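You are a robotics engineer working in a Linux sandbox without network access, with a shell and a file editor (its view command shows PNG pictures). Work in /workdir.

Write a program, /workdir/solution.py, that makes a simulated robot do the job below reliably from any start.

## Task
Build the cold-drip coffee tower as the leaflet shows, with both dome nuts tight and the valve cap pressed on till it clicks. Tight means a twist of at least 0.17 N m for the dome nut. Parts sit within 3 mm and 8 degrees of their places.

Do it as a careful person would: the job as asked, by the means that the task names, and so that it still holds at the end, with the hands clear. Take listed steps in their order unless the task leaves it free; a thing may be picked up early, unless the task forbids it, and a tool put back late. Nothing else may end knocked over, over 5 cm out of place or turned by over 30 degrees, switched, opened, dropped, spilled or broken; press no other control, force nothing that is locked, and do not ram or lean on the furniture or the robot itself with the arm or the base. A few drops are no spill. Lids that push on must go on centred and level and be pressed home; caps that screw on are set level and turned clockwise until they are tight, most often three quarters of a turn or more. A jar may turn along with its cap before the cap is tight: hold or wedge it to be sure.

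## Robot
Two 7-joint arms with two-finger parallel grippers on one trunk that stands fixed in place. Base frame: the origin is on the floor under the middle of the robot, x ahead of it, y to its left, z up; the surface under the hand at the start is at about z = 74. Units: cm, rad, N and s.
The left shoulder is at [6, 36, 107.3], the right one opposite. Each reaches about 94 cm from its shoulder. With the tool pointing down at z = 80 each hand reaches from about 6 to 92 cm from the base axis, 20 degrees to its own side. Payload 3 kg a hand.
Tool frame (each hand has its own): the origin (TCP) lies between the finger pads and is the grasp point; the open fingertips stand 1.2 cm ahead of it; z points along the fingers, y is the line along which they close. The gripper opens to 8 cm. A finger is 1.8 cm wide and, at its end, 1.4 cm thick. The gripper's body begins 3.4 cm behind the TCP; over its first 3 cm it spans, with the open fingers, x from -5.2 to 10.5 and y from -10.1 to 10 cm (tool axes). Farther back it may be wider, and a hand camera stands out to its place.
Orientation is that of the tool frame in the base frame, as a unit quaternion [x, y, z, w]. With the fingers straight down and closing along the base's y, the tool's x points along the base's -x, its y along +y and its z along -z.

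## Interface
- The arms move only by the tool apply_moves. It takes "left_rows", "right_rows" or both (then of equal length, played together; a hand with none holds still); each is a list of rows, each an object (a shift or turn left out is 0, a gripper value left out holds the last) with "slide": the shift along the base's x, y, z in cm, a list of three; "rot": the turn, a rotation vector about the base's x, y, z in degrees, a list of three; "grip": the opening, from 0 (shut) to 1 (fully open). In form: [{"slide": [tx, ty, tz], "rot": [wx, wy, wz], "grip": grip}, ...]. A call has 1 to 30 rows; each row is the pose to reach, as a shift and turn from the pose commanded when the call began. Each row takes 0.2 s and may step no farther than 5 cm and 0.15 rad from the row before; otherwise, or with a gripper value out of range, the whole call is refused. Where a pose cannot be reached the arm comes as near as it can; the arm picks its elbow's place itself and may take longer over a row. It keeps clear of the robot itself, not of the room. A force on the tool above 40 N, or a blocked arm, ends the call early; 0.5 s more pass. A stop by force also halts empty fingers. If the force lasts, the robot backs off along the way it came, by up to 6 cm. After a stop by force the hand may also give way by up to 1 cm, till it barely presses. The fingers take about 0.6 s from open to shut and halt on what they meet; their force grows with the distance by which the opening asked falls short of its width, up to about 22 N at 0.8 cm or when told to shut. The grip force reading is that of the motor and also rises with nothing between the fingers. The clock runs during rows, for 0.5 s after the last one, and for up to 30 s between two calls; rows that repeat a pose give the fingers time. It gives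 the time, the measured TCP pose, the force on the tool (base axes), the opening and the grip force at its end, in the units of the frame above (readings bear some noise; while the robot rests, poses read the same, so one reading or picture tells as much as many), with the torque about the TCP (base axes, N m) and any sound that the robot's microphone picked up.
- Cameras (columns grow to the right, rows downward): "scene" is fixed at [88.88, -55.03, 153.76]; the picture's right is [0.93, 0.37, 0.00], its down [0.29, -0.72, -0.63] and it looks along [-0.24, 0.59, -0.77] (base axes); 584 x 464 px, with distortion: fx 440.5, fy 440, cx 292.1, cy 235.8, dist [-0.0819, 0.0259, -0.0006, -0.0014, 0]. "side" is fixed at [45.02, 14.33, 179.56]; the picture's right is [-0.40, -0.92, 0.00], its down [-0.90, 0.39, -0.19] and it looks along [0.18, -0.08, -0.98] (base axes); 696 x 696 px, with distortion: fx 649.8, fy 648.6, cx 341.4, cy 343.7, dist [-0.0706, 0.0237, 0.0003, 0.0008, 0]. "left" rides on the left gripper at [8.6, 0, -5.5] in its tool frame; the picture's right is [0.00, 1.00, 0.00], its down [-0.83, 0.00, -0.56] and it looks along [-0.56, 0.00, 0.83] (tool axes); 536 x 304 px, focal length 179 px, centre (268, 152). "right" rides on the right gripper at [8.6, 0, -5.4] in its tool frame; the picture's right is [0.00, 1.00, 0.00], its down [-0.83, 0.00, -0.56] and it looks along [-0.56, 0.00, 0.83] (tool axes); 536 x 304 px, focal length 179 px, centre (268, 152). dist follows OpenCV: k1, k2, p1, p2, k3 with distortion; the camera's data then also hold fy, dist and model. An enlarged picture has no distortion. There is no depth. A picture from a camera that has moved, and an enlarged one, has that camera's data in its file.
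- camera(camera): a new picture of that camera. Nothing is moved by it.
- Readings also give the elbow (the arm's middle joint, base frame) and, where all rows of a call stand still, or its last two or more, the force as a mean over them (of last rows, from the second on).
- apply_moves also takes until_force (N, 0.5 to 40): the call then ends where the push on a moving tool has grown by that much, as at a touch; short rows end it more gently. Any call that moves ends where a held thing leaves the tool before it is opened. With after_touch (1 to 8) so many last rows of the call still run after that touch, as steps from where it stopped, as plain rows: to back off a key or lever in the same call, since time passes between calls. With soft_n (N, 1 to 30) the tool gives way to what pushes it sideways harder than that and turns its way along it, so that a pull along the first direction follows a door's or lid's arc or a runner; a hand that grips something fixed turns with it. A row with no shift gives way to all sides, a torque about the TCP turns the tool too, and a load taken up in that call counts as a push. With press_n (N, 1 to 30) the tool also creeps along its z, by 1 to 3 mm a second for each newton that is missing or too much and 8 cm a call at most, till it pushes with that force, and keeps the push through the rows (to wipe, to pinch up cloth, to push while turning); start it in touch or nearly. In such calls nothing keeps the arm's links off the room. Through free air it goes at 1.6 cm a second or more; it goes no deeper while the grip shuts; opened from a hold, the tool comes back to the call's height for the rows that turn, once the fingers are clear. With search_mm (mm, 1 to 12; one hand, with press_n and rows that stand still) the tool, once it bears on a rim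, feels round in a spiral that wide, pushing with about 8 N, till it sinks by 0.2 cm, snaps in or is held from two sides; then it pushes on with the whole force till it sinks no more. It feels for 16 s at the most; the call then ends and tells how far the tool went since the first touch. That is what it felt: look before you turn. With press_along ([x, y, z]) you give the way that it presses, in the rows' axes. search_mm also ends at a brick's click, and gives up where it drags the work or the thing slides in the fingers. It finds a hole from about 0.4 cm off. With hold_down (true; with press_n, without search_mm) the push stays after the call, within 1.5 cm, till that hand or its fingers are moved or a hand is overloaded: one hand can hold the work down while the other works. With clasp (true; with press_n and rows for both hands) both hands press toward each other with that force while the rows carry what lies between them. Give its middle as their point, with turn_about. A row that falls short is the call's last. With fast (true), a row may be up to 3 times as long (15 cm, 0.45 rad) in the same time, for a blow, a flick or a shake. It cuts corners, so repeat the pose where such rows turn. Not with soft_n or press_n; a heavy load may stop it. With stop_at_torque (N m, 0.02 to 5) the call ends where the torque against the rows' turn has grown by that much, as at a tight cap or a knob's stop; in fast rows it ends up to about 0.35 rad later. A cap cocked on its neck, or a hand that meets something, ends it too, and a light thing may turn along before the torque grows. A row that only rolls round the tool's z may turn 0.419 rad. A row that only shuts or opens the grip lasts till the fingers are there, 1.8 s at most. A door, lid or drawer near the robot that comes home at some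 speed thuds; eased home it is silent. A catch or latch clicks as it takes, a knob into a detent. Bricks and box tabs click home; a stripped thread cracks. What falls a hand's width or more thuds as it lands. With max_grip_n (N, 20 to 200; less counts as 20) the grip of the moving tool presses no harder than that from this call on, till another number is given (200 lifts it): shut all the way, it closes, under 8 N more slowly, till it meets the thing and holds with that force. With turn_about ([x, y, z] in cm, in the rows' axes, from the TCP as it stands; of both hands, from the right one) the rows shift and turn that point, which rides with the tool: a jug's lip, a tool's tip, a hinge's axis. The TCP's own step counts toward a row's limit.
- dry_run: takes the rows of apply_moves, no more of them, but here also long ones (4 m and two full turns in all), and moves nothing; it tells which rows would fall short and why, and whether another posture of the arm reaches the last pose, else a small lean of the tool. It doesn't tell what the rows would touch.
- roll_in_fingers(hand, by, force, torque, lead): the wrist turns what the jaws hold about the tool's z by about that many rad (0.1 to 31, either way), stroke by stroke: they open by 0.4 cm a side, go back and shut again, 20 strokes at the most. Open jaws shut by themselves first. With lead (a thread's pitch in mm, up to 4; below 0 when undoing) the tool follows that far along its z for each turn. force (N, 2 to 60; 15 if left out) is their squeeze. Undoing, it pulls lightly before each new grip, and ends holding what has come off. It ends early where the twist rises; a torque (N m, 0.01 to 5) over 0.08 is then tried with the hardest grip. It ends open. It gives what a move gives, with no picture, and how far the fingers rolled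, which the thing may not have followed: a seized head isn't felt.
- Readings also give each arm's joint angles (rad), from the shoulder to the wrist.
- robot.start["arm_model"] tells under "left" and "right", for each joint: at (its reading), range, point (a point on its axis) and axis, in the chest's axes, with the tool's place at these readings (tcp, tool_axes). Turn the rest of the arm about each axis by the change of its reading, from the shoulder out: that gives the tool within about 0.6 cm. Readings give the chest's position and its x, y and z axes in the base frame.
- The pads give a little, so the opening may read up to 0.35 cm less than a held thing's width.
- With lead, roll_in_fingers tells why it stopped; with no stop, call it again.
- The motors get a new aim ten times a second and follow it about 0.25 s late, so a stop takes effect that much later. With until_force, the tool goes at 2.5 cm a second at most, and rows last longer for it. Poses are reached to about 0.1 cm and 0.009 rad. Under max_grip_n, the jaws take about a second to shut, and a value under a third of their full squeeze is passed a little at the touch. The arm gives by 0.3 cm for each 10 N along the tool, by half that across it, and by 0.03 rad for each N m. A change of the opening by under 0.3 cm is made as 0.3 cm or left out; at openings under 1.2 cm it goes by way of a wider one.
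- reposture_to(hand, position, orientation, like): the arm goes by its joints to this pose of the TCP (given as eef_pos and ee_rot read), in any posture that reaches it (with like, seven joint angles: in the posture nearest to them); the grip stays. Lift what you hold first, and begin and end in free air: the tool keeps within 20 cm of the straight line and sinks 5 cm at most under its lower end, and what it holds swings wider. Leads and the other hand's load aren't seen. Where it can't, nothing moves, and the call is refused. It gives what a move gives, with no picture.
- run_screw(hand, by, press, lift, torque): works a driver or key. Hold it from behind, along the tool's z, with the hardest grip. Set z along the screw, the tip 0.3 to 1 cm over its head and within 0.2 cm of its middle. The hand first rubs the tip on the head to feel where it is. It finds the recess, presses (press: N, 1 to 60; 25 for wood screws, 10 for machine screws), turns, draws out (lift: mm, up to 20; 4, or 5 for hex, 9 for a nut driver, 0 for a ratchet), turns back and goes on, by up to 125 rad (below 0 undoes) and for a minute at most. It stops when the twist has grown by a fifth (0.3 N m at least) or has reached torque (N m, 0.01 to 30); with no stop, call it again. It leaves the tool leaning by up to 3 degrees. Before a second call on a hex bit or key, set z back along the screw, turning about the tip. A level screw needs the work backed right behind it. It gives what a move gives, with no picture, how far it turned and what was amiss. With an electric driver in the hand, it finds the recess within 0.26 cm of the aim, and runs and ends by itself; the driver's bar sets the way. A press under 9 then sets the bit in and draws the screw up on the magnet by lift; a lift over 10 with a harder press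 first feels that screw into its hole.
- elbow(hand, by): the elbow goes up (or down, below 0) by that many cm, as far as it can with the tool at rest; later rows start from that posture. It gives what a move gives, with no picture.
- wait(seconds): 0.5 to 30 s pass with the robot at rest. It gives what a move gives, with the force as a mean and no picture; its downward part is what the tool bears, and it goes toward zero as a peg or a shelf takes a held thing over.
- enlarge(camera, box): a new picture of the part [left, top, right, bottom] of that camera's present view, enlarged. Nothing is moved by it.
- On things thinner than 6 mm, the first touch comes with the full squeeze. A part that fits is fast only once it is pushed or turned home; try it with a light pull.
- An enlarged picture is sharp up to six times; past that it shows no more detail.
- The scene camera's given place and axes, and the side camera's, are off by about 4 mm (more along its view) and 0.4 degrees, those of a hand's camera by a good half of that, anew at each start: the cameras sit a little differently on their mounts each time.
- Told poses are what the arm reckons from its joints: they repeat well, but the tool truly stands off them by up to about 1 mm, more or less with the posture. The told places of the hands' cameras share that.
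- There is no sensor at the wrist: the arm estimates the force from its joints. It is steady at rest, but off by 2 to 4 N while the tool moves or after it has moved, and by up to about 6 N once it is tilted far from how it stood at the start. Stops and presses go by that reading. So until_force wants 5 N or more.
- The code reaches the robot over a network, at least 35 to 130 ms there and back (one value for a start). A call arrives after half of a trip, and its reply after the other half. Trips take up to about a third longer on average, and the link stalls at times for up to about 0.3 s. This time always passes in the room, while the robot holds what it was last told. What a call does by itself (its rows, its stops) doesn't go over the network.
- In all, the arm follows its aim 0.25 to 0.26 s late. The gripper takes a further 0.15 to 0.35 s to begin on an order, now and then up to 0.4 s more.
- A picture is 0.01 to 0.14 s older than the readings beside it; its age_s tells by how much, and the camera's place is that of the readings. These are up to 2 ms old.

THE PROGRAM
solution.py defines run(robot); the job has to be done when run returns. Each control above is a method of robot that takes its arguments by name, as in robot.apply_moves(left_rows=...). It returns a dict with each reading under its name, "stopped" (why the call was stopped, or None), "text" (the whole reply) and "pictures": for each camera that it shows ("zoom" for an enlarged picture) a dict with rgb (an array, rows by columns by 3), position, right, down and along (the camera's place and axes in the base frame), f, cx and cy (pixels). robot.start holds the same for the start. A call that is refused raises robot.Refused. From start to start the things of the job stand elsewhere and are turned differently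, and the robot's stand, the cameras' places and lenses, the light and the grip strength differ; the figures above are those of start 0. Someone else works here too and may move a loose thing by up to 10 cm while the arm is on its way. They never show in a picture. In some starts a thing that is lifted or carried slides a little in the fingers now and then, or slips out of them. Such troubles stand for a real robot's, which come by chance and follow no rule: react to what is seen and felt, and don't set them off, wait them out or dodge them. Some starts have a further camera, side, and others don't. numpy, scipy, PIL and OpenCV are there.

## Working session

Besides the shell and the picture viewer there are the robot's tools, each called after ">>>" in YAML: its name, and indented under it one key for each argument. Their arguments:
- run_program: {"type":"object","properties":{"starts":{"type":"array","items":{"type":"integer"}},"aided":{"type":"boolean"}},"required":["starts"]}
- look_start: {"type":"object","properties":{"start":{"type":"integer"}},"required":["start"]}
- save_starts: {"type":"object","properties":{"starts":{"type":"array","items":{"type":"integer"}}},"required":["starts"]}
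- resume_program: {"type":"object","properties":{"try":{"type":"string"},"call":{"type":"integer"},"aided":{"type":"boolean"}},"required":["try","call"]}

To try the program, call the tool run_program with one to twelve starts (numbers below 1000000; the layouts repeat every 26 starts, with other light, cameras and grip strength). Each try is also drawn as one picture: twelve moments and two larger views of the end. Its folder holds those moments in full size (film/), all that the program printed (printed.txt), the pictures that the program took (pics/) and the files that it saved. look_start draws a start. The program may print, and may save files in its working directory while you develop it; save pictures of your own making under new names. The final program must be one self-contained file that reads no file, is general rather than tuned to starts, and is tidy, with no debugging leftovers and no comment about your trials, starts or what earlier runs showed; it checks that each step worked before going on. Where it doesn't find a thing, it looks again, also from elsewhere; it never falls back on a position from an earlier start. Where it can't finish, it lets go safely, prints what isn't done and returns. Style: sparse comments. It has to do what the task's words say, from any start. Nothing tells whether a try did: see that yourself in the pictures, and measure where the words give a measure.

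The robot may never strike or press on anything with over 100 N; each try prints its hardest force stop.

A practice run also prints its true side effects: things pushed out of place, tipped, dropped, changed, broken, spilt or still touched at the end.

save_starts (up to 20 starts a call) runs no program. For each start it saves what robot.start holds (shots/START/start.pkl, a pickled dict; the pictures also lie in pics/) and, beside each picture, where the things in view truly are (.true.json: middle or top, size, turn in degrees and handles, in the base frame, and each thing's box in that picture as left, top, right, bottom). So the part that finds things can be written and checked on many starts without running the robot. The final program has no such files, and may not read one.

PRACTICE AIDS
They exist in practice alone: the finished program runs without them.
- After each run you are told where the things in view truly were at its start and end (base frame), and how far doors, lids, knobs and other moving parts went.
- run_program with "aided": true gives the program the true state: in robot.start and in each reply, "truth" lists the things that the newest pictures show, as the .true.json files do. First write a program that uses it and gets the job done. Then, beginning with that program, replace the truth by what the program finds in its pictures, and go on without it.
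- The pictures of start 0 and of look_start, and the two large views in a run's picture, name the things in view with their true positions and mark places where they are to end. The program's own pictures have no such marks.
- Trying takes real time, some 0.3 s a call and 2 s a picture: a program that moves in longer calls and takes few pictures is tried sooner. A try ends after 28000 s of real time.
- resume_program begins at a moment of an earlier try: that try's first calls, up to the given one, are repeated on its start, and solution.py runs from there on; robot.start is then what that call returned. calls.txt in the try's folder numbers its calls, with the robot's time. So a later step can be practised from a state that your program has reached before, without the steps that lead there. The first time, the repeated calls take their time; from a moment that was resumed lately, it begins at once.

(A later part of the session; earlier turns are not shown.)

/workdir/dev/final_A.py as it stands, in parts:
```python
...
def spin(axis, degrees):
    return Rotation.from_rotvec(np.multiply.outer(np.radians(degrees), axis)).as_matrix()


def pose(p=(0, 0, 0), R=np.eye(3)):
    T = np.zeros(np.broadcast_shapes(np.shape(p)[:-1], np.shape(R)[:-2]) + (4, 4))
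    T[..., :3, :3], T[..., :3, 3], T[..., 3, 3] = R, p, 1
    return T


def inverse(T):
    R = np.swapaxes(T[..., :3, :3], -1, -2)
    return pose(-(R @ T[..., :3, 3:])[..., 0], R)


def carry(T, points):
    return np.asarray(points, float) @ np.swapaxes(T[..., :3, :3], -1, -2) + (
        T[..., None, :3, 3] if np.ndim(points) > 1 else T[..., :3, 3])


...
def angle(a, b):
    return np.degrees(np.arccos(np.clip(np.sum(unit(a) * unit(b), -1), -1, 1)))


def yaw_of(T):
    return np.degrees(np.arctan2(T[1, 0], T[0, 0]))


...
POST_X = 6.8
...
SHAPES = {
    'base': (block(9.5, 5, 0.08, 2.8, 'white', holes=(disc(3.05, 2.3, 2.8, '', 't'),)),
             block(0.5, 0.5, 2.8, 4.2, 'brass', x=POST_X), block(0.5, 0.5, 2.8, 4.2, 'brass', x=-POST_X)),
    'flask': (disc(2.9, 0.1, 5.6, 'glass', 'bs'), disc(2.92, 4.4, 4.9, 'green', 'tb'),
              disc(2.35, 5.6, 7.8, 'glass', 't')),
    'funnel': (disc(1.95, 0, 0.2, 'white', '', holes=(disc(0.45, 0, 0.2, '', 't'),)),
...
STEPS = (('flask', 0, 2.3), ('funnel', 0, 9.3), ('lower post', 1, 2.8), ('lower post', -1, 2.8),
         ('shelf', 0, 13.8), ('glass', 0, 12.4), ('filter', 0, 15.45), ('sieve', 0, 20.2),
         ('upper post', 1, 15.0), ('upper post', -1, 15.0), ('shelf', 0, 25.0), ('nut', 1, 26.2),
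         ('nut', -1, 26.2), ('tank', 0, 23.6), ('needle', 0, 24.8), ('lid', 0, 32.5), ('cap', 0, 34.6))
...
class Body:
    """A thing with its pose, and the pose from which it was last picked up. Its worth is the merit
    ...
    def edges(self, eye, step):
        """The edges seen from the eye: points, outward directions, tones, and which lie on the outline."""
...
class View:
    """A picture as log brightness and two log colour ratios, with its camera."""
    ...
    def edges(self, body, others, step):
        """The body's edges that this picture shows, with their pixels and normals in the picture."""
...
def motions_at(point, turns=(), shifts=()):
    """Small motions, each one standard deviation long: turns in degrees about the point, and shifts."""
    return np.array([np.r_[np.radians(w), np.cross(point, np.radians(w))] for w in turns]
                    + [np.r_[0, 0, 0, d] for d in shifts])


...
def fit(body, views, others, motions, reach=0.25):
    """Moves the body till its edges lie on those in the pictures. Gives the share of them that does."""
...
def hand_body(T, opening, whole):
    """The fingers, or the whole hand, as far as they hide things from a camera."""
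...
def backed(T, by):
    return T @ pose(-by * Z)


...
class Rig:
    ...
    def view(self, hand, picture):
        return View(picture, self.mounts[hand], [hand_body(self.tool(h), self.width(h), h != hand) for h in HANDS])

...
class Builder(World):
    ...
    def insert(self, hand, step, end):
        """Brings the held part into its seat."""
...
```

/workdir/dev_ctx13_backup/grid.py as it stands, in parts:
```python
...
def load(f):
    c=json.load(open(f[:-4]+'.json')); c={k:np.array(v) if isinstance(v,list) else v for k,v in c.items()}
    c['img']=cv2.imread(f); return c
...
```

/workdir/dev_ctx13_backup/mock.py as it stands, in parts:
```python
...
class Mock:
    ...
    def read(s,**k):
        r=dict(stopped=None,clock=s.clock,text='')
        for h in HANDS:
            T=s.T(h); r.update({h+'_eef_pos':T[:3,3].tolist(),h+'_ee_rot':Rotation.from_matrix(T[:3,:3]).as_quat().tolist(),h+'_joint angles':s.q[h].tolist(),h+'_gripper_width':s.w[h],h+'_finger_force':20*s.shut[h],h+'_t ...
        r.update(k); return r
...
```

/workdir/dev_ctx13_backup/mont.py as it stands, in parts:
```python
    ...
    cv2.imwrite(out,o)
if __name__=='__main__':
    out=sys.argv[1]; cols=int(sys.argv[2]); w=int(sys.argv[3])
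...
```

View /workdir/v/sheet.png

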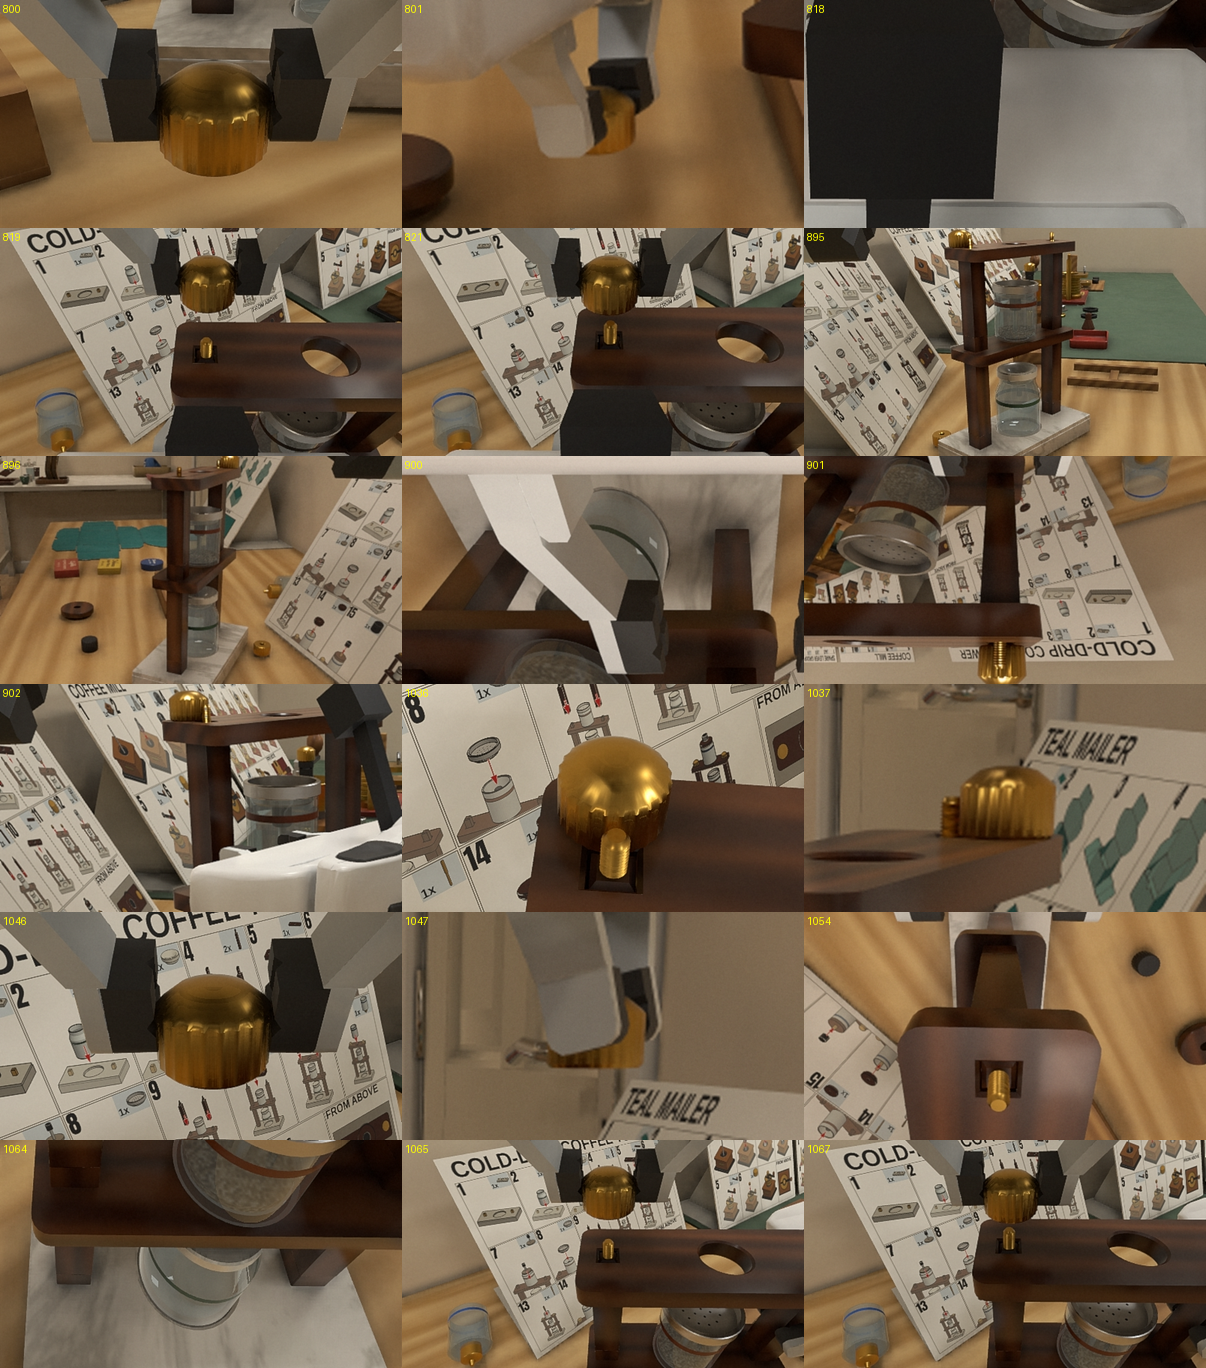

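View /workdir/v/a.png

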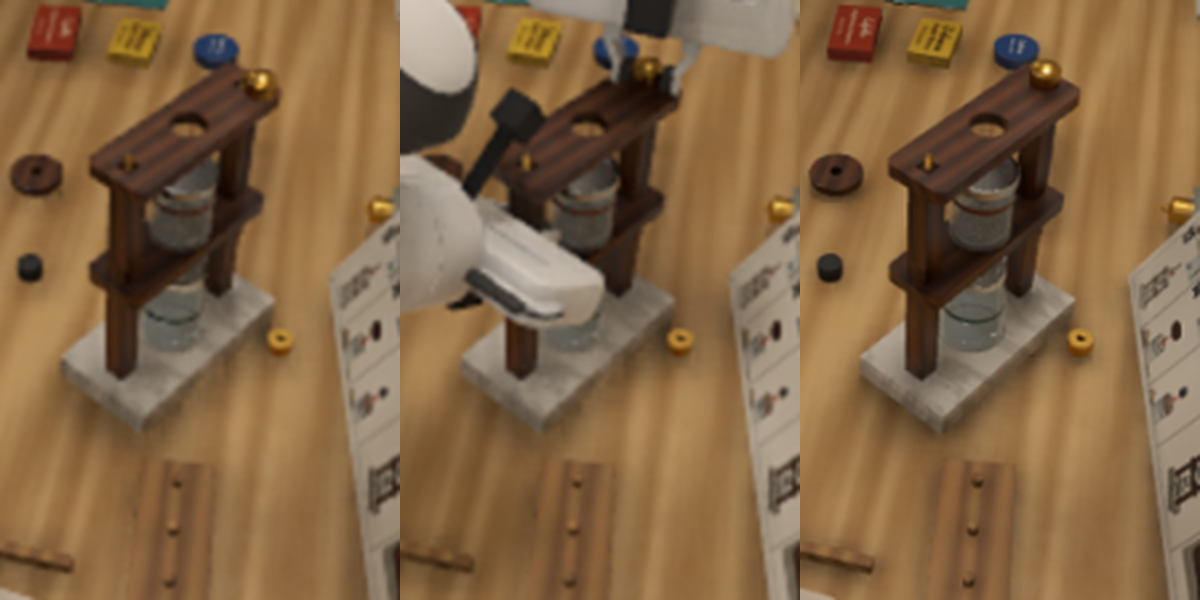

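```bash
cd /workdir && cat dev/p2_parts.py | head -190; cat dev/p7_rig.py
```

```text
# ---------------------------------------------------------------- the kit

POST_X = 6.8
NOZZLE = (disc(0.35, 0, 0.8, 'brass', 'o'), disc(1.35, 1.15, 2.6, 'brass', 'bs'))
SHAPES = {
    'base': (block(9.5, 5, 0.08, 2.8, 'white', holes=(disc(3.05, 2.3, 2.8, '', 't'),)),
             block(0.5, 0.5, 2.8, 4.2, 'brass', x=POST_X), block(0.5, 0.5, 2.8, 4.2, 'brass', x=-POST_X)),
    'flask': (disc(2.9, 0.1, 5.6, 'glass', 'bs'), disc(2.92, 4.4, 4.9, 'green', 'tb'),
              disc(2.35, 5.6, 7.8, 'glass', 't')),
    'funnel': (disc(1.95, 0, 0.2, 'white', '', holes=(disc(0.45, 0, 0.2, '', 't'),)),
               disc(2.6, 0.85, 1.62, 'white', 'o', holes=(disc(2.3, 0.85, 1.62, '', ''),))),
    'lower post': (block(1, 1, 0.08, 11.0, 'dark'), block(0.5, 0.5, 11.0, 13.7, 'dark', 'ts')),
    'shelf': (block(8.5, 2.8, 0, 1.2, 'dark', r=0.9, holes=(
        disc(1.46, 0, 1.2, ''), block(0.62, 0.62, 0, 1.2, '', x=POST_X), block(0.62, 0.62, 0, 1.2, '', x=-POST_X))),),
    'glass': NOZZLE + (disc(2.6, 2.6, 8.4, 'glass'), disc(2.62, 6.95, 7.4, 'red', 'tb')),
    'filter': (disc(2.2, 0, 0.6, 'grain', 'o'), disc(0.3, 0.6, 3.1, 'white', ''), disc(0.68, 3.1, 4.42, 'black', 'o')),
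    'sieve': (disc(2.2, 0, 0.6, 'white', ''), disc(2.75, 0.6, 1.46, 'white', holes=(disc(2.45, 0.8, 1.46, '', 't'),))),
    'upper post': (block(1, 1, 0.08, 10.0, 'dark'), block(0.5, 0.5, 10.0, 11.0, 'dark', 'ts'),
                   disc(0.25, 11.0, 12.2, 'brass', 'ts')),
    'nut': (disc(1.22, 0.04, 1.33, 'brass', 'o'), disc(0.9, 1.33, 1.55, 'brass', 'o'),
            disc(0.4, 1.55, 1.8, 'brass', '')),
    'tank': NOZZLE + (disc(2.9, 2.6, 9.6, 'glass'), disc(2.92, 8.0, 8.5, 'blue', 'tb')),
    'needle': (disc(0.36, 0.6, 5.8, 'brass', 's'), disc(0.57, 5.9, 10.5, 'brass', 'o'),
               disc(0.45, 10.5, 10.8, 'brass', 't'), disc(0.15, 0, 0.6, 'brass', 'b')),
    'lid': (disc(2.52, 0, 0.7, 'dark', 'o', holes=(disc(0.68, 0, 0.7, '', ''),)),
            disc(2.9, 0.7, 1.6, 'dark', holes=(disc(0.68, 0.7, 1.6, '', 't'),))),
    'cap': (disc(1.2, 0, 1.8, 'black'),),
    'holder': (block(8.5, 3.5, 0, 3.5, 'oak', holes=(disc(1.45, 0, 3.5, '', 't', x=4.6),
                                                     disc(1.45, 0, 3.5, '', 't', x=-4.6))),),
    'rest': (block(0.5, 7.85, 0, 1.4, 'oak', x=4.1), block(0.5, 7.85, 0, 1.4, 'oak', x=-4.1),
             block(3.6, 0.8, 0, 0.6, 'oak')),
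    'rack': (block(11.3, 3.2, 0, 1.0, 'oak'), block(2.1, 3.2, 1.0, 3.5, 'oak', x=9.2),
             *(block(0.5, 0.5, 1.0, 2.4, '', '', x=x) for x in (-9.2, -4.6, 0.0, 4.6))),
    'leaflet': (block(14.85, 21, 0, 0.1, 'white', 't'), block(9, 19, -12, -0.2, '', '')),
}
RACKED = (('lower post', -9.2, 1.0), ('lower post', -4.6, 1.0), ('upper post', 0.0, 1.0),
          ('upper post', 4.6, 1.0), ('needle', 9.3, 0.4))
SHAPES['full rack'] = SHAPES['rack'][:2] + tuple(replace(s, x=x, z0=max(s.z0 + z, 1.0), z1=s.z1 + z + 0.1)
                                                 for kind, x, z in RACKED for s in SHAPES[kind])
ROUND = ('flask', 'funnel', 'glass', 'filter', 'sieve', 'nut', 'tank', 'needle', 'lid', 'cap')
VESSELS = ('glass', 'tank')
RINGS = ('green', 'blue', 'red')
# The flat parts, each with a circle that shows on its underside only: its radius and its depth.
UNDERSIDES = {'nut': (0.44, 0), 'cap': (0.6, 0.1), 'lid': (2.34, 0), 'funnel': (0.45, 0), 'sieve': (2.18, 0)}


@dataclass(frozen=True)
class Grip:
    """How a part is held, how far it goes into its seat, and how far above that it is let go."""
    width: float
    heights: tuple
    depth: float
    gap: float = 1.6
    offsets: tuple = (0,)
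    drop: float = 0.0
    stand: float = 0.0

    @property
    def opening(self):
        return self.width + self.gap


GRIPS = {
    'flask': Grip(5.8, (5.0, 5.6, 3.5), 1.2), 'funnel': Grip(5.2, (1.6, 1.9), 0.8),
    'lower post': Grip(2.0, (10.6, 8.0), 1.5, 1.0), 'shelf': Grip(5.6, (1.45, 1.7, 2.0), 2.7, 0.9, (0, 3, -3, 6, -6)),
    'glass': Grip(5.2, (6.8, 7.6, 3.8), 2.6), 'filter': Grip(1.36, (4.7, 5.0), 3.4, 0.9, drop=2.1),
    'sieve': Grip(5.5, (1.55, 1.85), 0.6), 'upper post': Grip(2.0, (9.5, 7.0), 1.5, 1.0),
    'nut': Grip(2.5, (1.62, 1.78), 1.0, 1.2, stand=0.65), 'tank': Grip(5.8, (8.0, 8.8, 3.8), 2.6),
    'needle': Grip(1.2, (10.2, 8.5), 8.4, 1.2), 'lid': Grip(5.8, (1.95, 2.15), 3.1),
    'cap': Grip(2.4, (1.45, 1.75), 1.0, stand=0.6),
}
# The leaflet's steps: each part with its place over the base, along it and above the table.
STEPS = (('flask', 0, 2.3), ('funnel', 0, 9.3), ('lower post', 1, 2.8), ('lower post', -1, 2.8),
         ('shelf', 0, 13.8), ('glass', 0, 12.4), ('filter', 0, 15.45), ('sieve', 0, 20.2),
         ('upper post', 1, 15.0), ('upper post', -1, 15.0), ('shelf', 0, 25.0), ('nut', 1, 26.2),
         ('nut', -1, 26.2), ('tank', 0, 23.6), ('needle', 0, 24.8), ('lid', 0, 32.5), ('cap', 0, 34.6))
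# What each step's part is set on, counted from the base as 0.
PARENTS = ((0,), (1,), (0,), (0,), (3, 4), (5,), (6,), (6,), (5,), (5,), (9, 10), (9,), (10,), (11,), (14,),
           (15, 14), (15,))


def together(one, another, within=1.5):
    return np.linalg.norm(one.centre - another.centre) < within


class Body:
    """A thing with its pose, and the pose from which it was last picked up. Its worth is the merit
    that it had when it was found: 0 where it is known by touch, and infinite where it is in doubt."""

    def __init__(self, kind, T=None, solids=None):
        self.kind, self.T, self.origin, self.worth = kind, T, T, 0.95
        self.solids = solids or SHAPES[kind]
        self.height = max(s.z1 for s in self.solids)
        self.width = max(np.hypot(abs(s.x) + s.a - s.r, abs(s.y) + s.b - s.r) + s.r for s in self.solids)
        self.radius = np.hypot(self.width, self.height / 2)
        self.ringed = any(s.tone in RINGS for s in self.solids)

    def at(self, T):
        return Body(self.kind, T, self.solids)

    @property
    def centre(self):
        return self.T[:3, 3] + self.T[:3, 2] * self.height / 2

    @property
    def fair_share(self):
        """The least share of its edges that pictures bear out where the body truly is."""
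        return 0.3 if any(s.tone in ('glass', 'grain') for s in self.solids) else 0.42

    def distance(self, points):
        local = (points - self.T[:3, 3]) @ self.T[:3, :3]
        return np.min([solid.distance(local) for solid in self.solids], 0)

    def skin(self):
        return np.vstack([carry(self.T, np.insert(s.rim(1.5)[0][::2 if s.r == s.a else 1], 2, z, 1))
                          for s in self.solids for z in np.linspace(s.z0, s.z1, 2 + int((s.z1 - s.z0) / 2.5))])

    def hull(self, solid, step=2.0, grow=0.0):
        xy, normal = solid.rim(step)
        if not solid.r:
            xy, normal = np.array(list(product((1, -1), (1, -1)))), 0
            xy = xy * (solid.a + grow, solid.b + grow) + (solid.x, solid.y)
        return carry(self.T, [[*p, z] for p in xy + grow * normal for z in (solid.z0, solid.z1)])

    def hides(self, eye, points, grow=-0.04, end=1.0, glass=False):
        hit, middle = np.zeros(len(points), bool), self.centre - eye
        near = np.square(unit(points - eye) @ middle) > middle @ middle - (self.radius + 0.5) ** 2
        if near.any():
            back = inverse(self.T)
            for solid in self.solids:
                if glass or not solid.clear:
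                    hit[near] |= solid.blocks(carry(back, eye), (points[near] - eye) @ self.T[:3, :3], grow, end)
        return hit

    def edges(self, eye, step):
        """The edges seen from the eye: points, outward directions, tones, and which lie on the outline."""
        local, found = carry(inverse(self.T), eye), []

        def add(s, points, along, middle):
            out = unit(np.cross(along, points - local))
            out *= np.sign(np.sum(out * (points - middle), 1, keepdims=True) + 1e-9)
            found.append((points, out, np.full(len(points), s.tone, 'U5'), np.full(len(points), s.edges == 'o')))

        for s in self.solids + tuple(hole for s in self.solids for hole in s.holes):
            middle, (xy, normal) = np.array([s.x, s.y, (s.z0 + s.z1) / 2]), s.rim(step)
            for letter, z in (('t', s.z1), ('b', s.z0)):
                if letter in s.edges or s.edges == 'o':
                    add(s, np.c_[xy, np.full(len(xy), z)], np.c_[-normal[:, 1], normal[:, 0], 0 * xy[:, 0]], middle)
            if ('s' in s.edges or s.edges == 'o') and s.r in (0, s.a):
                feet = np.array(list(product((s.a, -s.a), (s.b, -s.b))))
                if s.r:
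                    to = local[:2] - middle[:2]
                    phi = np.arctan2(to[1], to[0]) + np.array([1, -1]) * np.arccos(s.r / max(s.r, np.hypot(*to)))
                    feet = s.r * np.c_[np.cos(phi), np.sin(phi)]
                seen = (s.z1 - s.z0) * max(np.sin(np.radians(angle(local - middle, Z))), 0.2)
                zs = np.linspace(s.z0, s.z1, 2 * int(np.ceil(seen / step)) + 1)[1::2]
                add(s, np.array([[x + s.x, y + s.y, z] for x, y in feet for z in zs]), Z, middle)
        points, out, tone, smooth = (np.concatenate(part) for part in zip(*found))
        points, out = carry(self.T, points), out @ self.T[:3, :3].T
        outline = ~self.hides(eye, points + 0.05 * out, 0, np.inf, glass=True)
        keep = (outline | ~smooth) & ~self.hides(eye, points)
        return points[keep], out[keep], tone[keep], outline[keep]


# ---------------------------------------------------------------- the robot

class Rig:
    """The robot's readings, moves and pictures."""

    def __init__(self, robot):
        self.robot, self.now, self.sounds = robot, dict(robot.start), ''
        self.arms = {hand: Arm(robot.start, hand) for hand in HANDS}
        self.mounts = {hand: np.eye(4) for hand in HANDS}
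        self.lenses = {hand: View(self.call('camera', camera=hand)['pictures'][hand]) for hand in HANDS}
        self.cameras = {hand: inverse(self.tool(hand)) @ self.lenses[hand].told for hand in HANDS}

    def call(self, name, **arguments):
        try:
            reply = getattr(self.robot, name)(**arguments)
        except self.robot.Refused as refusal:
            raise Trouble(f'{name} was refused: {refusal}')
        self.now.update(reply)
        self.sounds += str(reply.get('heard', ''))
        return reply

    def tool(self, hand):
        return pose(self.now[hand + '_eef_pos'], Rotation.from_quat(self.now[hand + '_ee_rot']).as_matrix())

    def joints(self, hand):
        return np.array(self.now[hand + '_joint angles'])

    def width(self, hand):
        return self.now[hand + '_gripper_width']

    def gripping(self, hand):
        return self.now[hand + '_finger_force'] > 5

    def parked(self, hand):
        return np.linalg.norm(difference(self.tool(hand), self.arms[hand].home)[0]) < 0.5

    def has_dropped(self, hand):
        return f'({hand} hand): the held thing left' in str(self.now.get('stopped'))

    def play(self, paths, opening=None, **options):
        """Leads each hand along its poses. Tells whether a touch or twist that was asked for ended it."""
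        grip = {} if opening is None else {'grip': min(opening / 8, 1.0)}
        for first in range(0, max(map(len, paths.values())), 30):
            rows = {hand + '_rows': [
                {'slide': shift.tolist(), 'rot': np.degrees(turn).tolist(), **grip}
                for shift, turn in zip(*difference(self.tool(hand), path[first:first + 30]))]
                for hand, path in paths.items()}
            stopped = self.call('apply_moves', **rows, **options)['stopped']
            if stopped and options and 'asked' in stopped:
                return True
            if stopped:
                raise Trouble(stopped)
        return False

    def move(self, hand, T, opening=None, step=4.5):
        self.play({hand: densely(self.tool(hand), [T], step, eased=True)}, opening)
        if np.linalg.norm(difference(self.tool(hand), T)[0]) > 1.5:
            raise Trouble(f'the {hand} hand fell short')

    def move_both(self, goals):
        count = max(len(densely(self.tool(hand), [T], 4.5, eased=True)) for hand, T in goals.items())
        share = np.arange(1, count + 1) / count
        self.play({hand: between(self.tool(hand), T, share ** 2 * (3 - 2 * share)) for hand, T in goals.items()})

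    def settle(self, hand, T):
        for _ in range(3):
            shift, turn = difference(self.tool(hand), T)
            if np.linalg.norm(shift) > 0.05 or np.linalg.norm(turn) > 0.005:
                self.move(hand, T, step=1.5)

    def feel(self, hand, T, force, step=0.3):
        """Goes slowly toward the pose. Tells whether something was met on the way."""
        return self.play({hand: densely(self.tool(hand), [T], step)}, until_force=force)

    def feel_round(self, hand):
        """Searches, pressing down, for the hole beside which the held part has landed."""
        self.call('apply_moves', **{hand + '_rows': [{}, {}]}, press_n=8, press_along=[0, 0, -1], search_mm=4)

    def jaws(self, hand, opening):
        self.call('apply_moves', **{hand + '_rows': [{'grip': min(opening / 8, 1.0)}]})
        return self.width(hand)

    def reposture(self, hand):
        arm = self.arms[hand]
        self.call('reposture_to', hand=hand, position=arm.home[:3, 3].tolist(), like=arm.home_joints.tolist(),
                  orientation=Rotation.from_matrix(arm.home[:3, :3]).as_quat().tolist())

    def enlarge(self, hand, box):
        return self.call('enlarge', camera=hand, box=[float(edge) for edge in box])['pictures']['zoom']

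    def view(self, hand, picture):
        return View(picture, self.mounts[hand], [hand_body(self.tool(h), self.width(h), h != hand) for h in HANDS])

    def lens(self, hand):
        self.lenses[hand].T = self.tool(hand) @ self.cameras[hand]
        return self.lenses[hand]

    def sees(self, hand, points):
        return self.lens(hand).shows(self.lens(hand).project(points)).mean() > 0.6

    def look(self, hand, points):
        """An enlarged view that takes in the points, as far as the camera does."""
        lens = self.lens(hand)
        uv, margin = lens.project(points), 1.2 * min(lens.scale(points.mean(0)), 20)
        box = np.r_[np.clip(uv.min(0) - margin, 0, lens.size - 40), np.clip(uv.max(0) + margin, 40, lens.size)]
        return self.view(hand, self.enlarge(hand, box))

    def uncover(self, hand, points):
        """Opens or closes the fingers of a resting hand where they hide the points from its camera."""
        def hidden(opening):
            return hand_body(self.tool(hand), opening, False).hides(self.lens(hand).eye, points, 0.15).mean()

        best = min((8.0, 1.3), key=hidden)
        if self.parked(hand) and not self.gripping(hand) and hidden(best) < hidden(self.width(hand)) - 0.15:
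            self.jaws(hand, best)

    def watch(self, hand, points):
        """Views of the points from the working hand and, less sure of its own place, from the other one."""
        views, idle = [self.look(hand, points)], other(hand)
        if self.sees(idle, points):
            self.uncover(idle, points)
            views.append(self.look(idle, points))
            views[1].slack = motions_at(views[1].eye, shifts=[0.15 * X, 0.15 * Y, 0.03 * Z])
        return views

    def panorama(self, hand):
        wide = self.call('camera', camera=hand)['pictures'][hand]
        tiles = [self.enlarge(hand, (u, v, u + 178, v + 101)) for u in (90, 268) for v in (0, 101)]
        return self.view(hand, mosaic(wide, tiles))
```

```bash
cd /workdir && cat dev/p3_view.py; cat dev/mk.py | head -80
```

```text
# ---------------------------------------------------------------- pictures

def sample(image, uv):
    flat = np.ascontiguousarray(uv, np.float32).reshape(-1, 2)
    rows = np.vstack([flat, np.zeros((1024 - len(flat) % 1024, 2), np.float32)]).reshape(-1, 1024, 2)
    values = cv2.remap(image, rows, None, cv2.INTER_LINEAR)
    return values.reshape((-1,) + image.shape[2:])[:len(flat)].reshape(uv.shape[:-1] + image.shape[2:])


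def blur(image, sigma):
    return cv2.GaussianBlur(image, (0, 0), sigma)


def mosaic(wide, tiles):
    """Joins enlarged pictures, each brought to the exposure of the wide one."""
    (h, w), k = tiles[0]['rgb'].shape[:2], wide['f'] / tiles[0]['f']
    cx, cy = (max(tile[c] for tile in tiles) for c in ('cx', 'cy'))
    corners = [(round(cx - tile['cx']), round(cy - tile['cy'])) for tile in tiles]
    rgb = np.zeros((max(v for _, v in corners) + h, max(u for u, _ in corners) + w, 3), np.float32)
    for tile, (u, v) in zip(tiles, corners):
        to_wide = np.array([[k, 0, wide['cx'] - k * tile['cx']], [0, k, wide['cy'] - k * tile['cy']]])
        same = cv2.warpAffine(wide['rgb'], to_wide, (w, h), flags=cv2.WARP_INVERSE_MAP | cv2.INTER_LINEAR)
        rgb[v:v + h, u:u + w] = tile['rgb'] * np.median((same + 1.0) / (tile['rgb'] + 1.0), (0, 1))
    return dict(tiles[0], rgb=rgb, cx=cx, cy=cy)


# Mean and spread of each material's colour, against that of the wooden table.
TONES = {
    'table': ((-0.08, 0.01, 0.0), (0.22, 0.07, 0.09)),
    'white': ((0.1, -0.3, 0.55), (0.45, 0.15, 0.18)),
    'grain': ((-0.15, -0.19, 0.38), (0.25, 0.09, 0.12)),
    'glass': ((-0.22, -0.2, 0.38), (0.2, 0.12, 0.2)),
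    'black': ((-0.9, -0.28, 0.58), (0.35, 0.15, 0.25)),
    'dark': ((-0.95, 0.2, 0.15), (0.4, 0.18, 0.3)),
    'oak': ((-0.45, 0.2, 0.0), (0.3, 0.1, 0.13)),
    'brass': ((-0.4, 0.26, -0.85), (0.4, 0.2, 0.35)),
    'green': ((-0.65, -0.42, 0.2), (0.3, 0.14, 0.17)),
    'blue': ((-0.6, -0.62, 1.1), (0.3, 0.22, 0.3)),
    'red': ((-0.75, 0.45, 0.1), (0.35, 0.25, 0.35)),
}
WOOD = np.array([0.56, -0.83], np.float32)
LEVELS = np.float32(4096)


def likeness(image, mean, spread):
    return np.exp(np.square(image - np.float32(mean)) @ (-0.5 / np.square(np.float32(spread))))


class View:
    """A picture as log brightness and two log colour ratios, with its camera."""

    def __init__(self, picture, mount=np.eye(4), screens=()):
        red, green, blue = np.moveaxis(np.log(picture['rgb'].astype(np.float32) + 16), 2, 0)
        self.image = np.int16(LEVELS * np.dstack([green, 2 * (red - green), 2 * (blue - green)]))
        self.told = pose(picture['position'], np.array([picture[k] for k in ('right', 'down', 'along')]).T)
        self.T = self.told @ mount
        self.f, self.centre = picture['f'], np.array([picture['cx'], picture['cy']]) - 0.5
        self.size = np.array(self.image.shape[1::-1])
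        self.screens, self.slack, self.cache = screens, np.zeros((0, 6)), {}

    @property
    def eye(self):
        return self.T[:3, 3]

    def project(self, points):
        local = (points - self.eye) @ self.T[:3, :3]
        return self.centre + self.f * local[..., :2] / np.maximum(local[..., 2:], 1e-3)

    def shows(self, uv, margin=3):
        return np.all((uv > margin) & (uv < self.size - 1 - margin), -1)

    def scale(self, point):
        return self.f / max((point - self.eye) @ self.T[:3, 2], 1e-3)

    def smooth(self, sigma):
        if sigma not in self.cache:
            self.cache[sigma] = blur(self.image, sigma)
        return self.cache[sigma]

    def tone(self, name):
        """How much each pixel looks like that material rather than like the table, from 0 to 255."""
        if name not in self.cache:
            small = cv2.resize(self.image, None, fx=1 / 8, fy=1 / 8, interpolation=cv2.INTER_AREA) / LEVELS
            weight = likeness(small[..., 1:], WOOD, (0.12, 0.12))[..., None] + 1e-6
            table = overall = np.sum(small * weight, (0, 1)) / weight.sum()
            for _ in range(4):
                weight = likeness(small - table, (0.1, 0, 0), (0.3, 0.09, 0.12))[..., None]
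                table = (blur(small * weight, self.f / 70) + 0.03 * overall) / (
                    blur(weight, self.f / 70)[..., None] + 0.03)
            even = blur(self.image, 1.4) / LEVELS - cv2.resize(table, tuple(self.size))
            rival = likeness(even, *TONES['table']) + 0.06
            for tone, colour in TONES.items():
                like = likeness(even, *colour)
                self.cache[tone] = np.uint8(255 * like / (like + rival))
        return self.cache[name]

    def cover(self, bodies):
        """For each pixel, the height of the topmost of these bodies there."""
        heights = np.zeros(self.size[::-1], np.float32)
        hulls = [(body.hull(replace(s, z0=z, z1=min(z + 3.5, s.z1)), grow=0.1), body)
                 for body in [*bodies, *self.screens] for s in body.solids for z in np.arange(s.z0, s.z1, 3.5)]
        for points, body in sorted(hulls, key=lambda pair: pair[0][:, 2].max()):
            if ((points - self.eye) @ self.T[:3, 2]).min() > 1:
                outline = cv2.convexHull(np.round(self.project(points)).astype(np.int32))
                cv2.fillConvexPoly(heights, outline, 0.0 if body.kind == 'leaflet' else points[:, 2].max())
        return heights

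    def edges(self, body, others, step):
        """The body's edges that this picture shows, with their pixels and normals in the picture."""
        points, out, tone, outline = body.edges(self.eye, step)
        uv = self.project(points)
        keep = self.shows(uv)
        for other, grow in [(o, -0.04) for o in others] + [(o, 0.15) for o in self.screens]:
            keep &= ~other.hides(self.eye, points, grow)
        along = np.cross(out, unit(points - self.eye))
        tangent = unit(self.project(points + 0.01 * along) - uv)
        normal = tangent[:, ::-1] * (1, -1)
        normal *= np.sign(np.sum(normal * (self.project(points + 0.01 * out) - uv), 1, keepdims=True))
        return points[keep], uv[keep], normal[keep], tone[keep], outline[keep]

    def slopes(self, uv, normal, reach, sigma):
        """Strength of the colour change along each normal, pixel by pixel."""
        steps = np.arange(-reach - 1, reach + 2)
        line = uv[:, None] + steps[:, None] * normal[:, None]
        side = 1.5 * normal[:, None, ::-1] * (1, -1)
        values = sum(sample(self.smooth(sigma), np.clip(line + k * side, 0, self.size - 1)) / (3 * LEVELS)
                     for k in (-1, 0, 1))
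        return np.linalg.norm(values[:, 2:] - values[:, :-2], axis=2) * sigma


def nearest_edges(slopes, guess, width):
    """Per line: where the most telling edge near the guess lies, and how far to trust it."""
    reach = slopes.shape[1] // 2
    steps = np.arange(1 - reach, reach)
    left, middle, right = slopes[:, :-2], slopes[:, 1:-1], slopes[:, 2:]
    strength = middle ** 2 / (middle ** 2 + 0.09 ** 2) * ((middle >= left) & (middle > right))
    where = steps + 0.5 * (left - right) / np.minimum(left - 2 * middle + right, -1e-6)
    trust = strength * np.exp(-0.5 * ((where - guess[:, None]) / width[:, None]) ** 2)
    best = np.arange(len(slopes)), np.argmax(trust * (1 + middle), 1)
    return where[best], trust[best]


def pixel_rates(view, points, normal, motions):
    """How far edge points move along their normals for each motion (turn, shift about the origin)."""
    moved = points[None] + 1e-3 * (np.cross(motions[:, None, :3], points[None]) + motions[:, None, 3:])
    return 1e3 * np.sum((view.project(moved) - view.project(points)) * normal, 2).T


def motions_at(point, turns=(), shifts=()):
    """Small motions, each one standard deviation long: turns in degrees about the point, and shifts."""
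    return np.array([np.r_[np.radians(w), np.cross(point, np.radians(w))] for w in turns]
                    + [np.r_[0, 0, 0, d] for d in shifts])


def moved_by(T, motion):
    steps = 8
    step = pose(motion[3:] / steps + np.cross(motion[:3], motion[3:]) / (2 * steps ** 2),
                Rotation.from_rotvec(motion[:3] / steps).as_matrix())
    return np.linalg.matrix_power(step, steps) @ T


def solve_edges(rates, slopes, scale, start, reach):
    """Robust fit of the motions to the edges; the motions count in standard deviations."""
    step = np.zeros(rates.shape[1])
    for width in np.geomspace(reach, 0.035, 7):
        width = np.maximum(width * scale, 0.8)
        where, trust = nearest_edges(slopes, rates @ step, width)
        weight = trust / np.maximum(0.12 * scale, 1.5 * width) ** 2
        normal = rates.T @ (rates * weight[:, None]) + np.eye(len(step))
        step = np.linalg.solve(normal, rates.T @ (weight * where) - start)
    return step, trust


def fit(body, views, others, motions, reach=0.25):
    """Moves the body till its edges lie on those in the pictures. Gives the share of them that does."""
    views = [copy(view) for view in views]
    slack = np.vstack([np.zeros((0, 6))] + [view.slack for view in views])
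    total, share = np.zeros(len(motions) + len(slack)), 0.0
    for reach in (reach, min(reach, 0.12)):
        rows = []
        for view in views:
            scale = view.scale(body.centre)
            points, uv, normal, _, _ = view.edges(body, others, 0.2)
            if len(points):
                rates = pixel_rates(view, points, normal, np.vstack([motions, slack * view.slack.any()]))
                rows.append((rates, view.slopes(uv, normal, 30, 1.4 if scale > 25 else 0.9), np.full(len(uv), scale)))
        if not rows:
            return 0.0
        step, trust = solve_edges(*(np.concatenate(part) for part in zip(*rows)), total, reach)
        total, share = total + step, trust.mean()
        body.T = moved_by(body.T, step[:len(motions)] @ motions)
        for view in views:
            view.T = moved_by(view.T, -step[len(motions):] @ slack * view.slack.any())
    return share


def best_fit(body, guesses, views, others, motions, reach, handicaps=0.06):
    """Fits the body from where it is thought to be and from other poses, which have to do better."""
    tries = [body.at(T) for T in [body.T] + guesses]
    shares = np.array([fit(seen, views, others, motions, reach) for seen in tries])
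    best = np.argmax(shares - np.r_[0, np.broadcast_to(handicaps, len(guesses))])
    body.T = tries[best].T
    return shares[best]


def calibrate(base, views, others):
    """Finds how a camera sits on its mount from views of the base."""
    mount, total = np.eye(4), np.zeros(9)
    own = motions_at(np.zeros(3), 0.1 * np.eye(3), 0.08 * np.eye(3))
    motions = motions_at(base.centre, [Z], [0.6 * X, 0.6 * Y])
    for reach in (0.5, 0.25, 0.1):
        rows = []
        for view in views:
            view.T, scale = view.told @ mount, view.scale(base.centre)
            points, uv, normal, _, _ = view.edges(base, others, 0.3)
            turns, shifts = own[:, :3] @ view.T[:3, :3].T, own[:, 3:] @ view.T[:3, :3].T
            both = np.vstack([motions, -np.c_[turns, shifts + np.cross(view.eye, turns)]])
            rows.append((pixel_rates(view, points, normal, both), view.slopes(uv, normal, 30, 0.9),
                         np.full(len(points), scale)))
        step, trust = solve_edges(*(np.concatenate(part) for part in zip(*rows)), total, reach)
        total += step
        base.T, mount = moved_by(base.T, step[:3] @ motions), mount @ moved_by(np.eye(4), step[3:] @ own)
    return mount, trust.mean()
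"""mk.py [final] | [stop=N] [try=NNN_startS step=K]"""
import sys,glob,pickle,base64,zlib,numpy as np
a=dict((x.split('=')+[''])[:2] for x in sys.argv[1:])
src=''.join(open(f).read() for f in sorted(glob.glob('/workdir/dev/p[0-9]_*.py')))
if 'final' not in a:
    st=''
    if 'try' in a:
        S=[s for s in pickle.load(open('/workdir/runs/%s/log.pkl'%a['try'],'rb'))['states'] if len(s['tower'])-1==int(a['step'])][int(a.get('n',0))]
        S=dict(S)
        for n in ('tower','loose','fixtures'): S[n]=[(k,T.tolist()) for k,T in S[n]]
        S['mounts']={h:m.tolist() for h,m in S['mounts'].items()}; c=np.uint8(np.minimum(S['clutter'],12)*20); S['clutter']=(c.tobytes(),c.shape)
        st=base64.b64encode(zlib.compress(pickle.dumps(S))).decode(); print('resume call',S['call'])
    src+='\n_INJECT=%s'%a.get('inject',0)+'\n_STOP_AT=%s\n_STATE=%r\n_MAX_TROUBLES=%s\n'%(a.get('stop',99),st,a.get('troubles',3))+open('/workdir/dev/hooks.py').read()
    if 'x' in a: src+=open('/workdir/dev/x_%s.py'%a['x']).read()
open('/workdir/solution.py','w').write(src); compile(src,'solution.py','exec')
```

```bash
cd /workdir && cat dev/lib.py | head -40; cat > dev/t30.py <<'E'
import sys,json,glob,numpy as np
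from PIL import Image
sys.path.insert(0,'/workdir/dev')
exec(open('/workdir/dev/final_A.py').read())
def pic(run,n):
    f=glob.glob(f'/workdir/runs/{run}/pics/{n:03d}_*.png')[0]
    d=json.load(open(f[:-4]+'.json')); d['rgb']=np.array(Image.open(f).convert('RGB')); return d
def draw(p,view,bodies,name,k=2):
    im=cv2.resize(p['rgb'],None,fx=k,fy=k,interpolation=cv2.INTER_CUBIC)
    for b,others in bodies:
        _,uv,_,_,_=view.edges(b,others,0.1)
        for u in uv: cv2.circle(im,tuple(int(round(x)) for x in (u+0.5)*k),1,(0,255,0),-1)
    return im[::-1,::-1]
if __name__=='__main__':
    run='039_start214'; ims=[]
    for n in (591,593,819,821,1065,1067):
        p=pic(run,n); v=View(p)
        # tool from camera
        camT=pose((8.6,0,-5.5),np.array([[0,1,0],[-0.829,0,-0.5595],[-0.5595,0,0.829]]).T)
        tool=v.T@inverse(camT)
        yaw=57
        shelf=Body('shelf',pose((73.4,-2.65,99.0),spin(Z,yaw)))
        s0=fit(shelf,[v],[],motions_at(shelf.centre,[1*Z],[0.4*X,0.4*Y]),0.5)
        post=Body('upper post',pose((77.1,3.1,89.0),spin(Z,yaw)),SHAPES['upper post'][2:])
        s1=fit(post,[v],[shelf],motions_at(post.centre,[],[0.4*X,0.4*Y]),0.5)
        nut=Body('nut',pose(tool[:3,3]-1.62*Z))
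        s2=fit(nut,[v],[hand_body(tool,2.3,False)],motions_at(nut.centre,[0.7*tool[:3,1]],[0.3*Z,0.06*X,0.06*Y]),0.35)
        print(n,'tool',tool[:3,3].round(2),'z axis',tool[:3,2].round(2),'shelf',shelf.T[:3,3].round(2),round(s0,2),'stud',post.T[:2,3].round(2),round(s1,2),'nut',nut.T[:3,3].round(2),round(s2,2),round(angle(nut.T[:3,2],Z),1),'cam dir',v.T[:3,2].round(2))
        ims.append(draw(p,v,[(post,[shelf]),(nut,[]),(shelf,[])],'',1))
    Image.fromarray(np.vstack([np.hstack(ims[i:i+2]) for i in (0,2,4)])).save('/workdir/v/a.png')
E
export OMP_NUM_THREADS=1; python3 dev/t30.py
```

```text
import glob
for _f in sorted(glob.glob('/workdir/dev/p[0-9]_*.py'))+['/workdir/dev/dbg.py']: exec(compile(open(_f).read(),_f,'exec'))
np.set_printoptions(precision=2,suppress=True,linewidth=170)
591 tool [ 77.52   2.78 105.17] z axis [ 0.12 -0.13 -0.98] shelf [73.17 -2.68 99.  ] 0.45 stud [76.86  3.15] 0.55 nut [ 77.52   2.79 103.29] 0.41 0.0 cam dir [ 0.47 -0.51 -0.72]
593 tool [ 77.61   2.62 103.95] z axis [ 0.12 -0.13 -0.98] shelf [73.16 -2.69 99.  ] 0.4 stud [77.17  2.8 ] 0.46 nut [ 77.62   2.63 102.11] 0.38 0.0 cam dir [ 0.48 -0.51 -0.72]
819 tool [ 77.59   2.68 105.09] z axis [ 0.14 -0.1  -0.99] shelf [73.09 -2.78 99.  ] 0.44 stud [76.75  3.04] 0.49 nut [ 77.59   2.68 103.07] 0.28 0.0 cam dir [ 0.58 -0.38 -0.72]
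821 tool [ 77.57   2.75 103.93] z axis [ 0.15 -0.09 -0.99] shelf [73.09 -2.78 99.  ] 0.45 stud [77.11  2.79] 0.43 nut [ 77.57   2.75 101.96] 0.27 0.0 cam dir [ 0.59 -0.37 -0.72]
1065 tool [ 77.09   3.15 105.17] z axis [ 0.23 -0.14 -0.96] shelf [73.15 -2.74 99.  ] 0.51 stud [76.76  3.09] 0.39 nut [ 77.08   3.15 103.3 ] 0.22 0.0 cam dir [ 0.64 -0.4  -0.65]
1067 tool [ 77.25   2.91 103.99] z axis [ 0.22 -0.13 -0.97] shelf [73.08 -2.75 99.  ] 0.45 stud [77.1   2.89] 0.5 nut [ 77.24   2.9  102.1 ] 0.24 0.0 cam dir [ 0.64 -0.4  -0.66]
```

View /workdir/v/a.png

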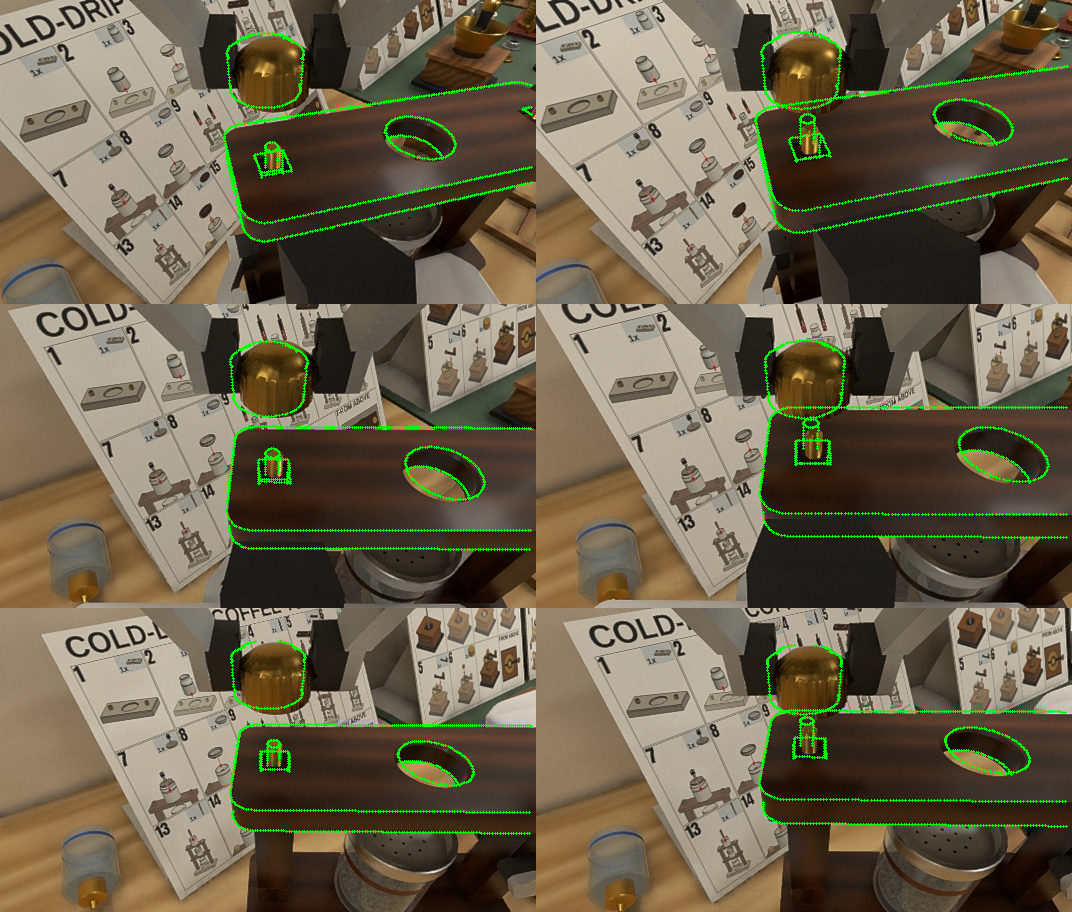

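```bash
cd /workdir && cat > dev/t31.py <<'E'
import sys
sys.path.insert(0,'/workdir/dev')
from t30 import *
run='039_start214'
camT=pose((8.6,0,-5.5),np.array([[0,1,0],[-0.829,0,-0.5595],[-0.5595,0,0.829]]).T)
def tower(baseT,n):
    return [Body('base',baseT)]+[Body(k,baseT@pose((s*POST_X,0,z))) for k,s,z in STEPS[:n]]
baseT=pose((73.4,-2.7,74),spin(Z,57))
ims=[]
for n,o,w in ((577,None,3.6),(590,578,2.3),(673,None,3.6),(818,674,2.3),(900,None,3.6),(1053,None,3.6),(1064,1054,2.3),(895,None,8),(896,None,8)):
    p=pic(run,n); v=View(p); tool=v.T@inverse(camT)
    sc=[hand_body(tool,w,False)]
    if o: sc.append(hand_body(backed(View(pic(run,o)).T@inverse(camT),-4),2,True))
    v.screens=sc
    tw=tower(baseT,11); base=tw[0]
    ne=len(v.edges(base,tw[1:],0.3)[0])
    s=fit(base,[v],tw[1:],motions_at(base.centre,[0.7*Z],[0.2*X,0.2*Y]),0.5)
    print(n,'edges',ne,'share',round(s,2),(base.T[:3,3]-baseT[:3,3]).round(2),round(yaw_of(base.T)-57,1),'post',(carry(base.T,(POST_X,0,0))-carry(baseT,(POST_X,0,0))).round(2),'tool',tool[:3,3].round(1),tool[:3,2].round(2))
    ims.append(cv2.resize(draw(p,v,[(base,tw[1:])],'',1),(402,228)))
Image.fromarray(np.vstack([np.hstack(ims[i:i+3]) for i in (0,3,6)])).save('/workdir/v/a.png')
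E
export OMP_NUM_THREADS=1; python3 dev/t31.py
```

```text
577 edges 71 share 0.54 [0.02 0.05 0.  ] 0.3 post [-0.01  0.07  0.  ] tool [71.8  6.3 92.4] [ 0.85 -0.53 -0.01]
590 edges 0 share 0.0 [0. 0. 0.] 0.0 post [0. 0. 0.] tool [ 77.5   2.8 105.2] [ 0.12 -0.13 -0.98]
673 edges 55 share 0.53 [0.01 0.09 0.  ] 0.2 post [-0.01  0.1   0.  ] tool [72.5  6.1 92.4] [ 0.84 -0.55 -0.01]
818 edges 0 share 0.0 [0. 0. 0.] 0.0 post [0. 0. 0.] tool [ 77.6   2.7 105.1] [ 0.14 -0.1  -0.99]
900 edges 57 share 0.52 [ 0.02  0.08 -0.  ] 0.3 post [-0.   0.1 -0. ] tool [72.4  6.1 92.4] [ 0.84 -0.54 -0.  ]
1053 edges 111 share 0.58 [-0.12  0.11  0.  ] 0.3 post [-0.15  0.13  0.  ] tool [ 67.  -12.7  96.8] [ 0.46  0.73 -0.51]
1064 edges 85 share 0.53 [-0.03 -0.25 -0.  ] 0.3 post [-0.06 -0.23 -0.  ] tool [ 77.1   3.2 105.2] [ 0.23 -0.14 -0.96]
895 edges 258 share 0.5 [-0.43  0.62  0.  ] 0.2 post [-0.45  0.63  0.  ] tool [ 63.   44.9 105.1] [ 0.08 -0.57 -0.82]
896 edges 236 share 0.49 [-0.08 -0.31  0.  ] 0.7 post [-0.15 -0.27  0.  ] tool [ 63.  -44.8 104.9] [ 0.08  0.57 -0.82]
```

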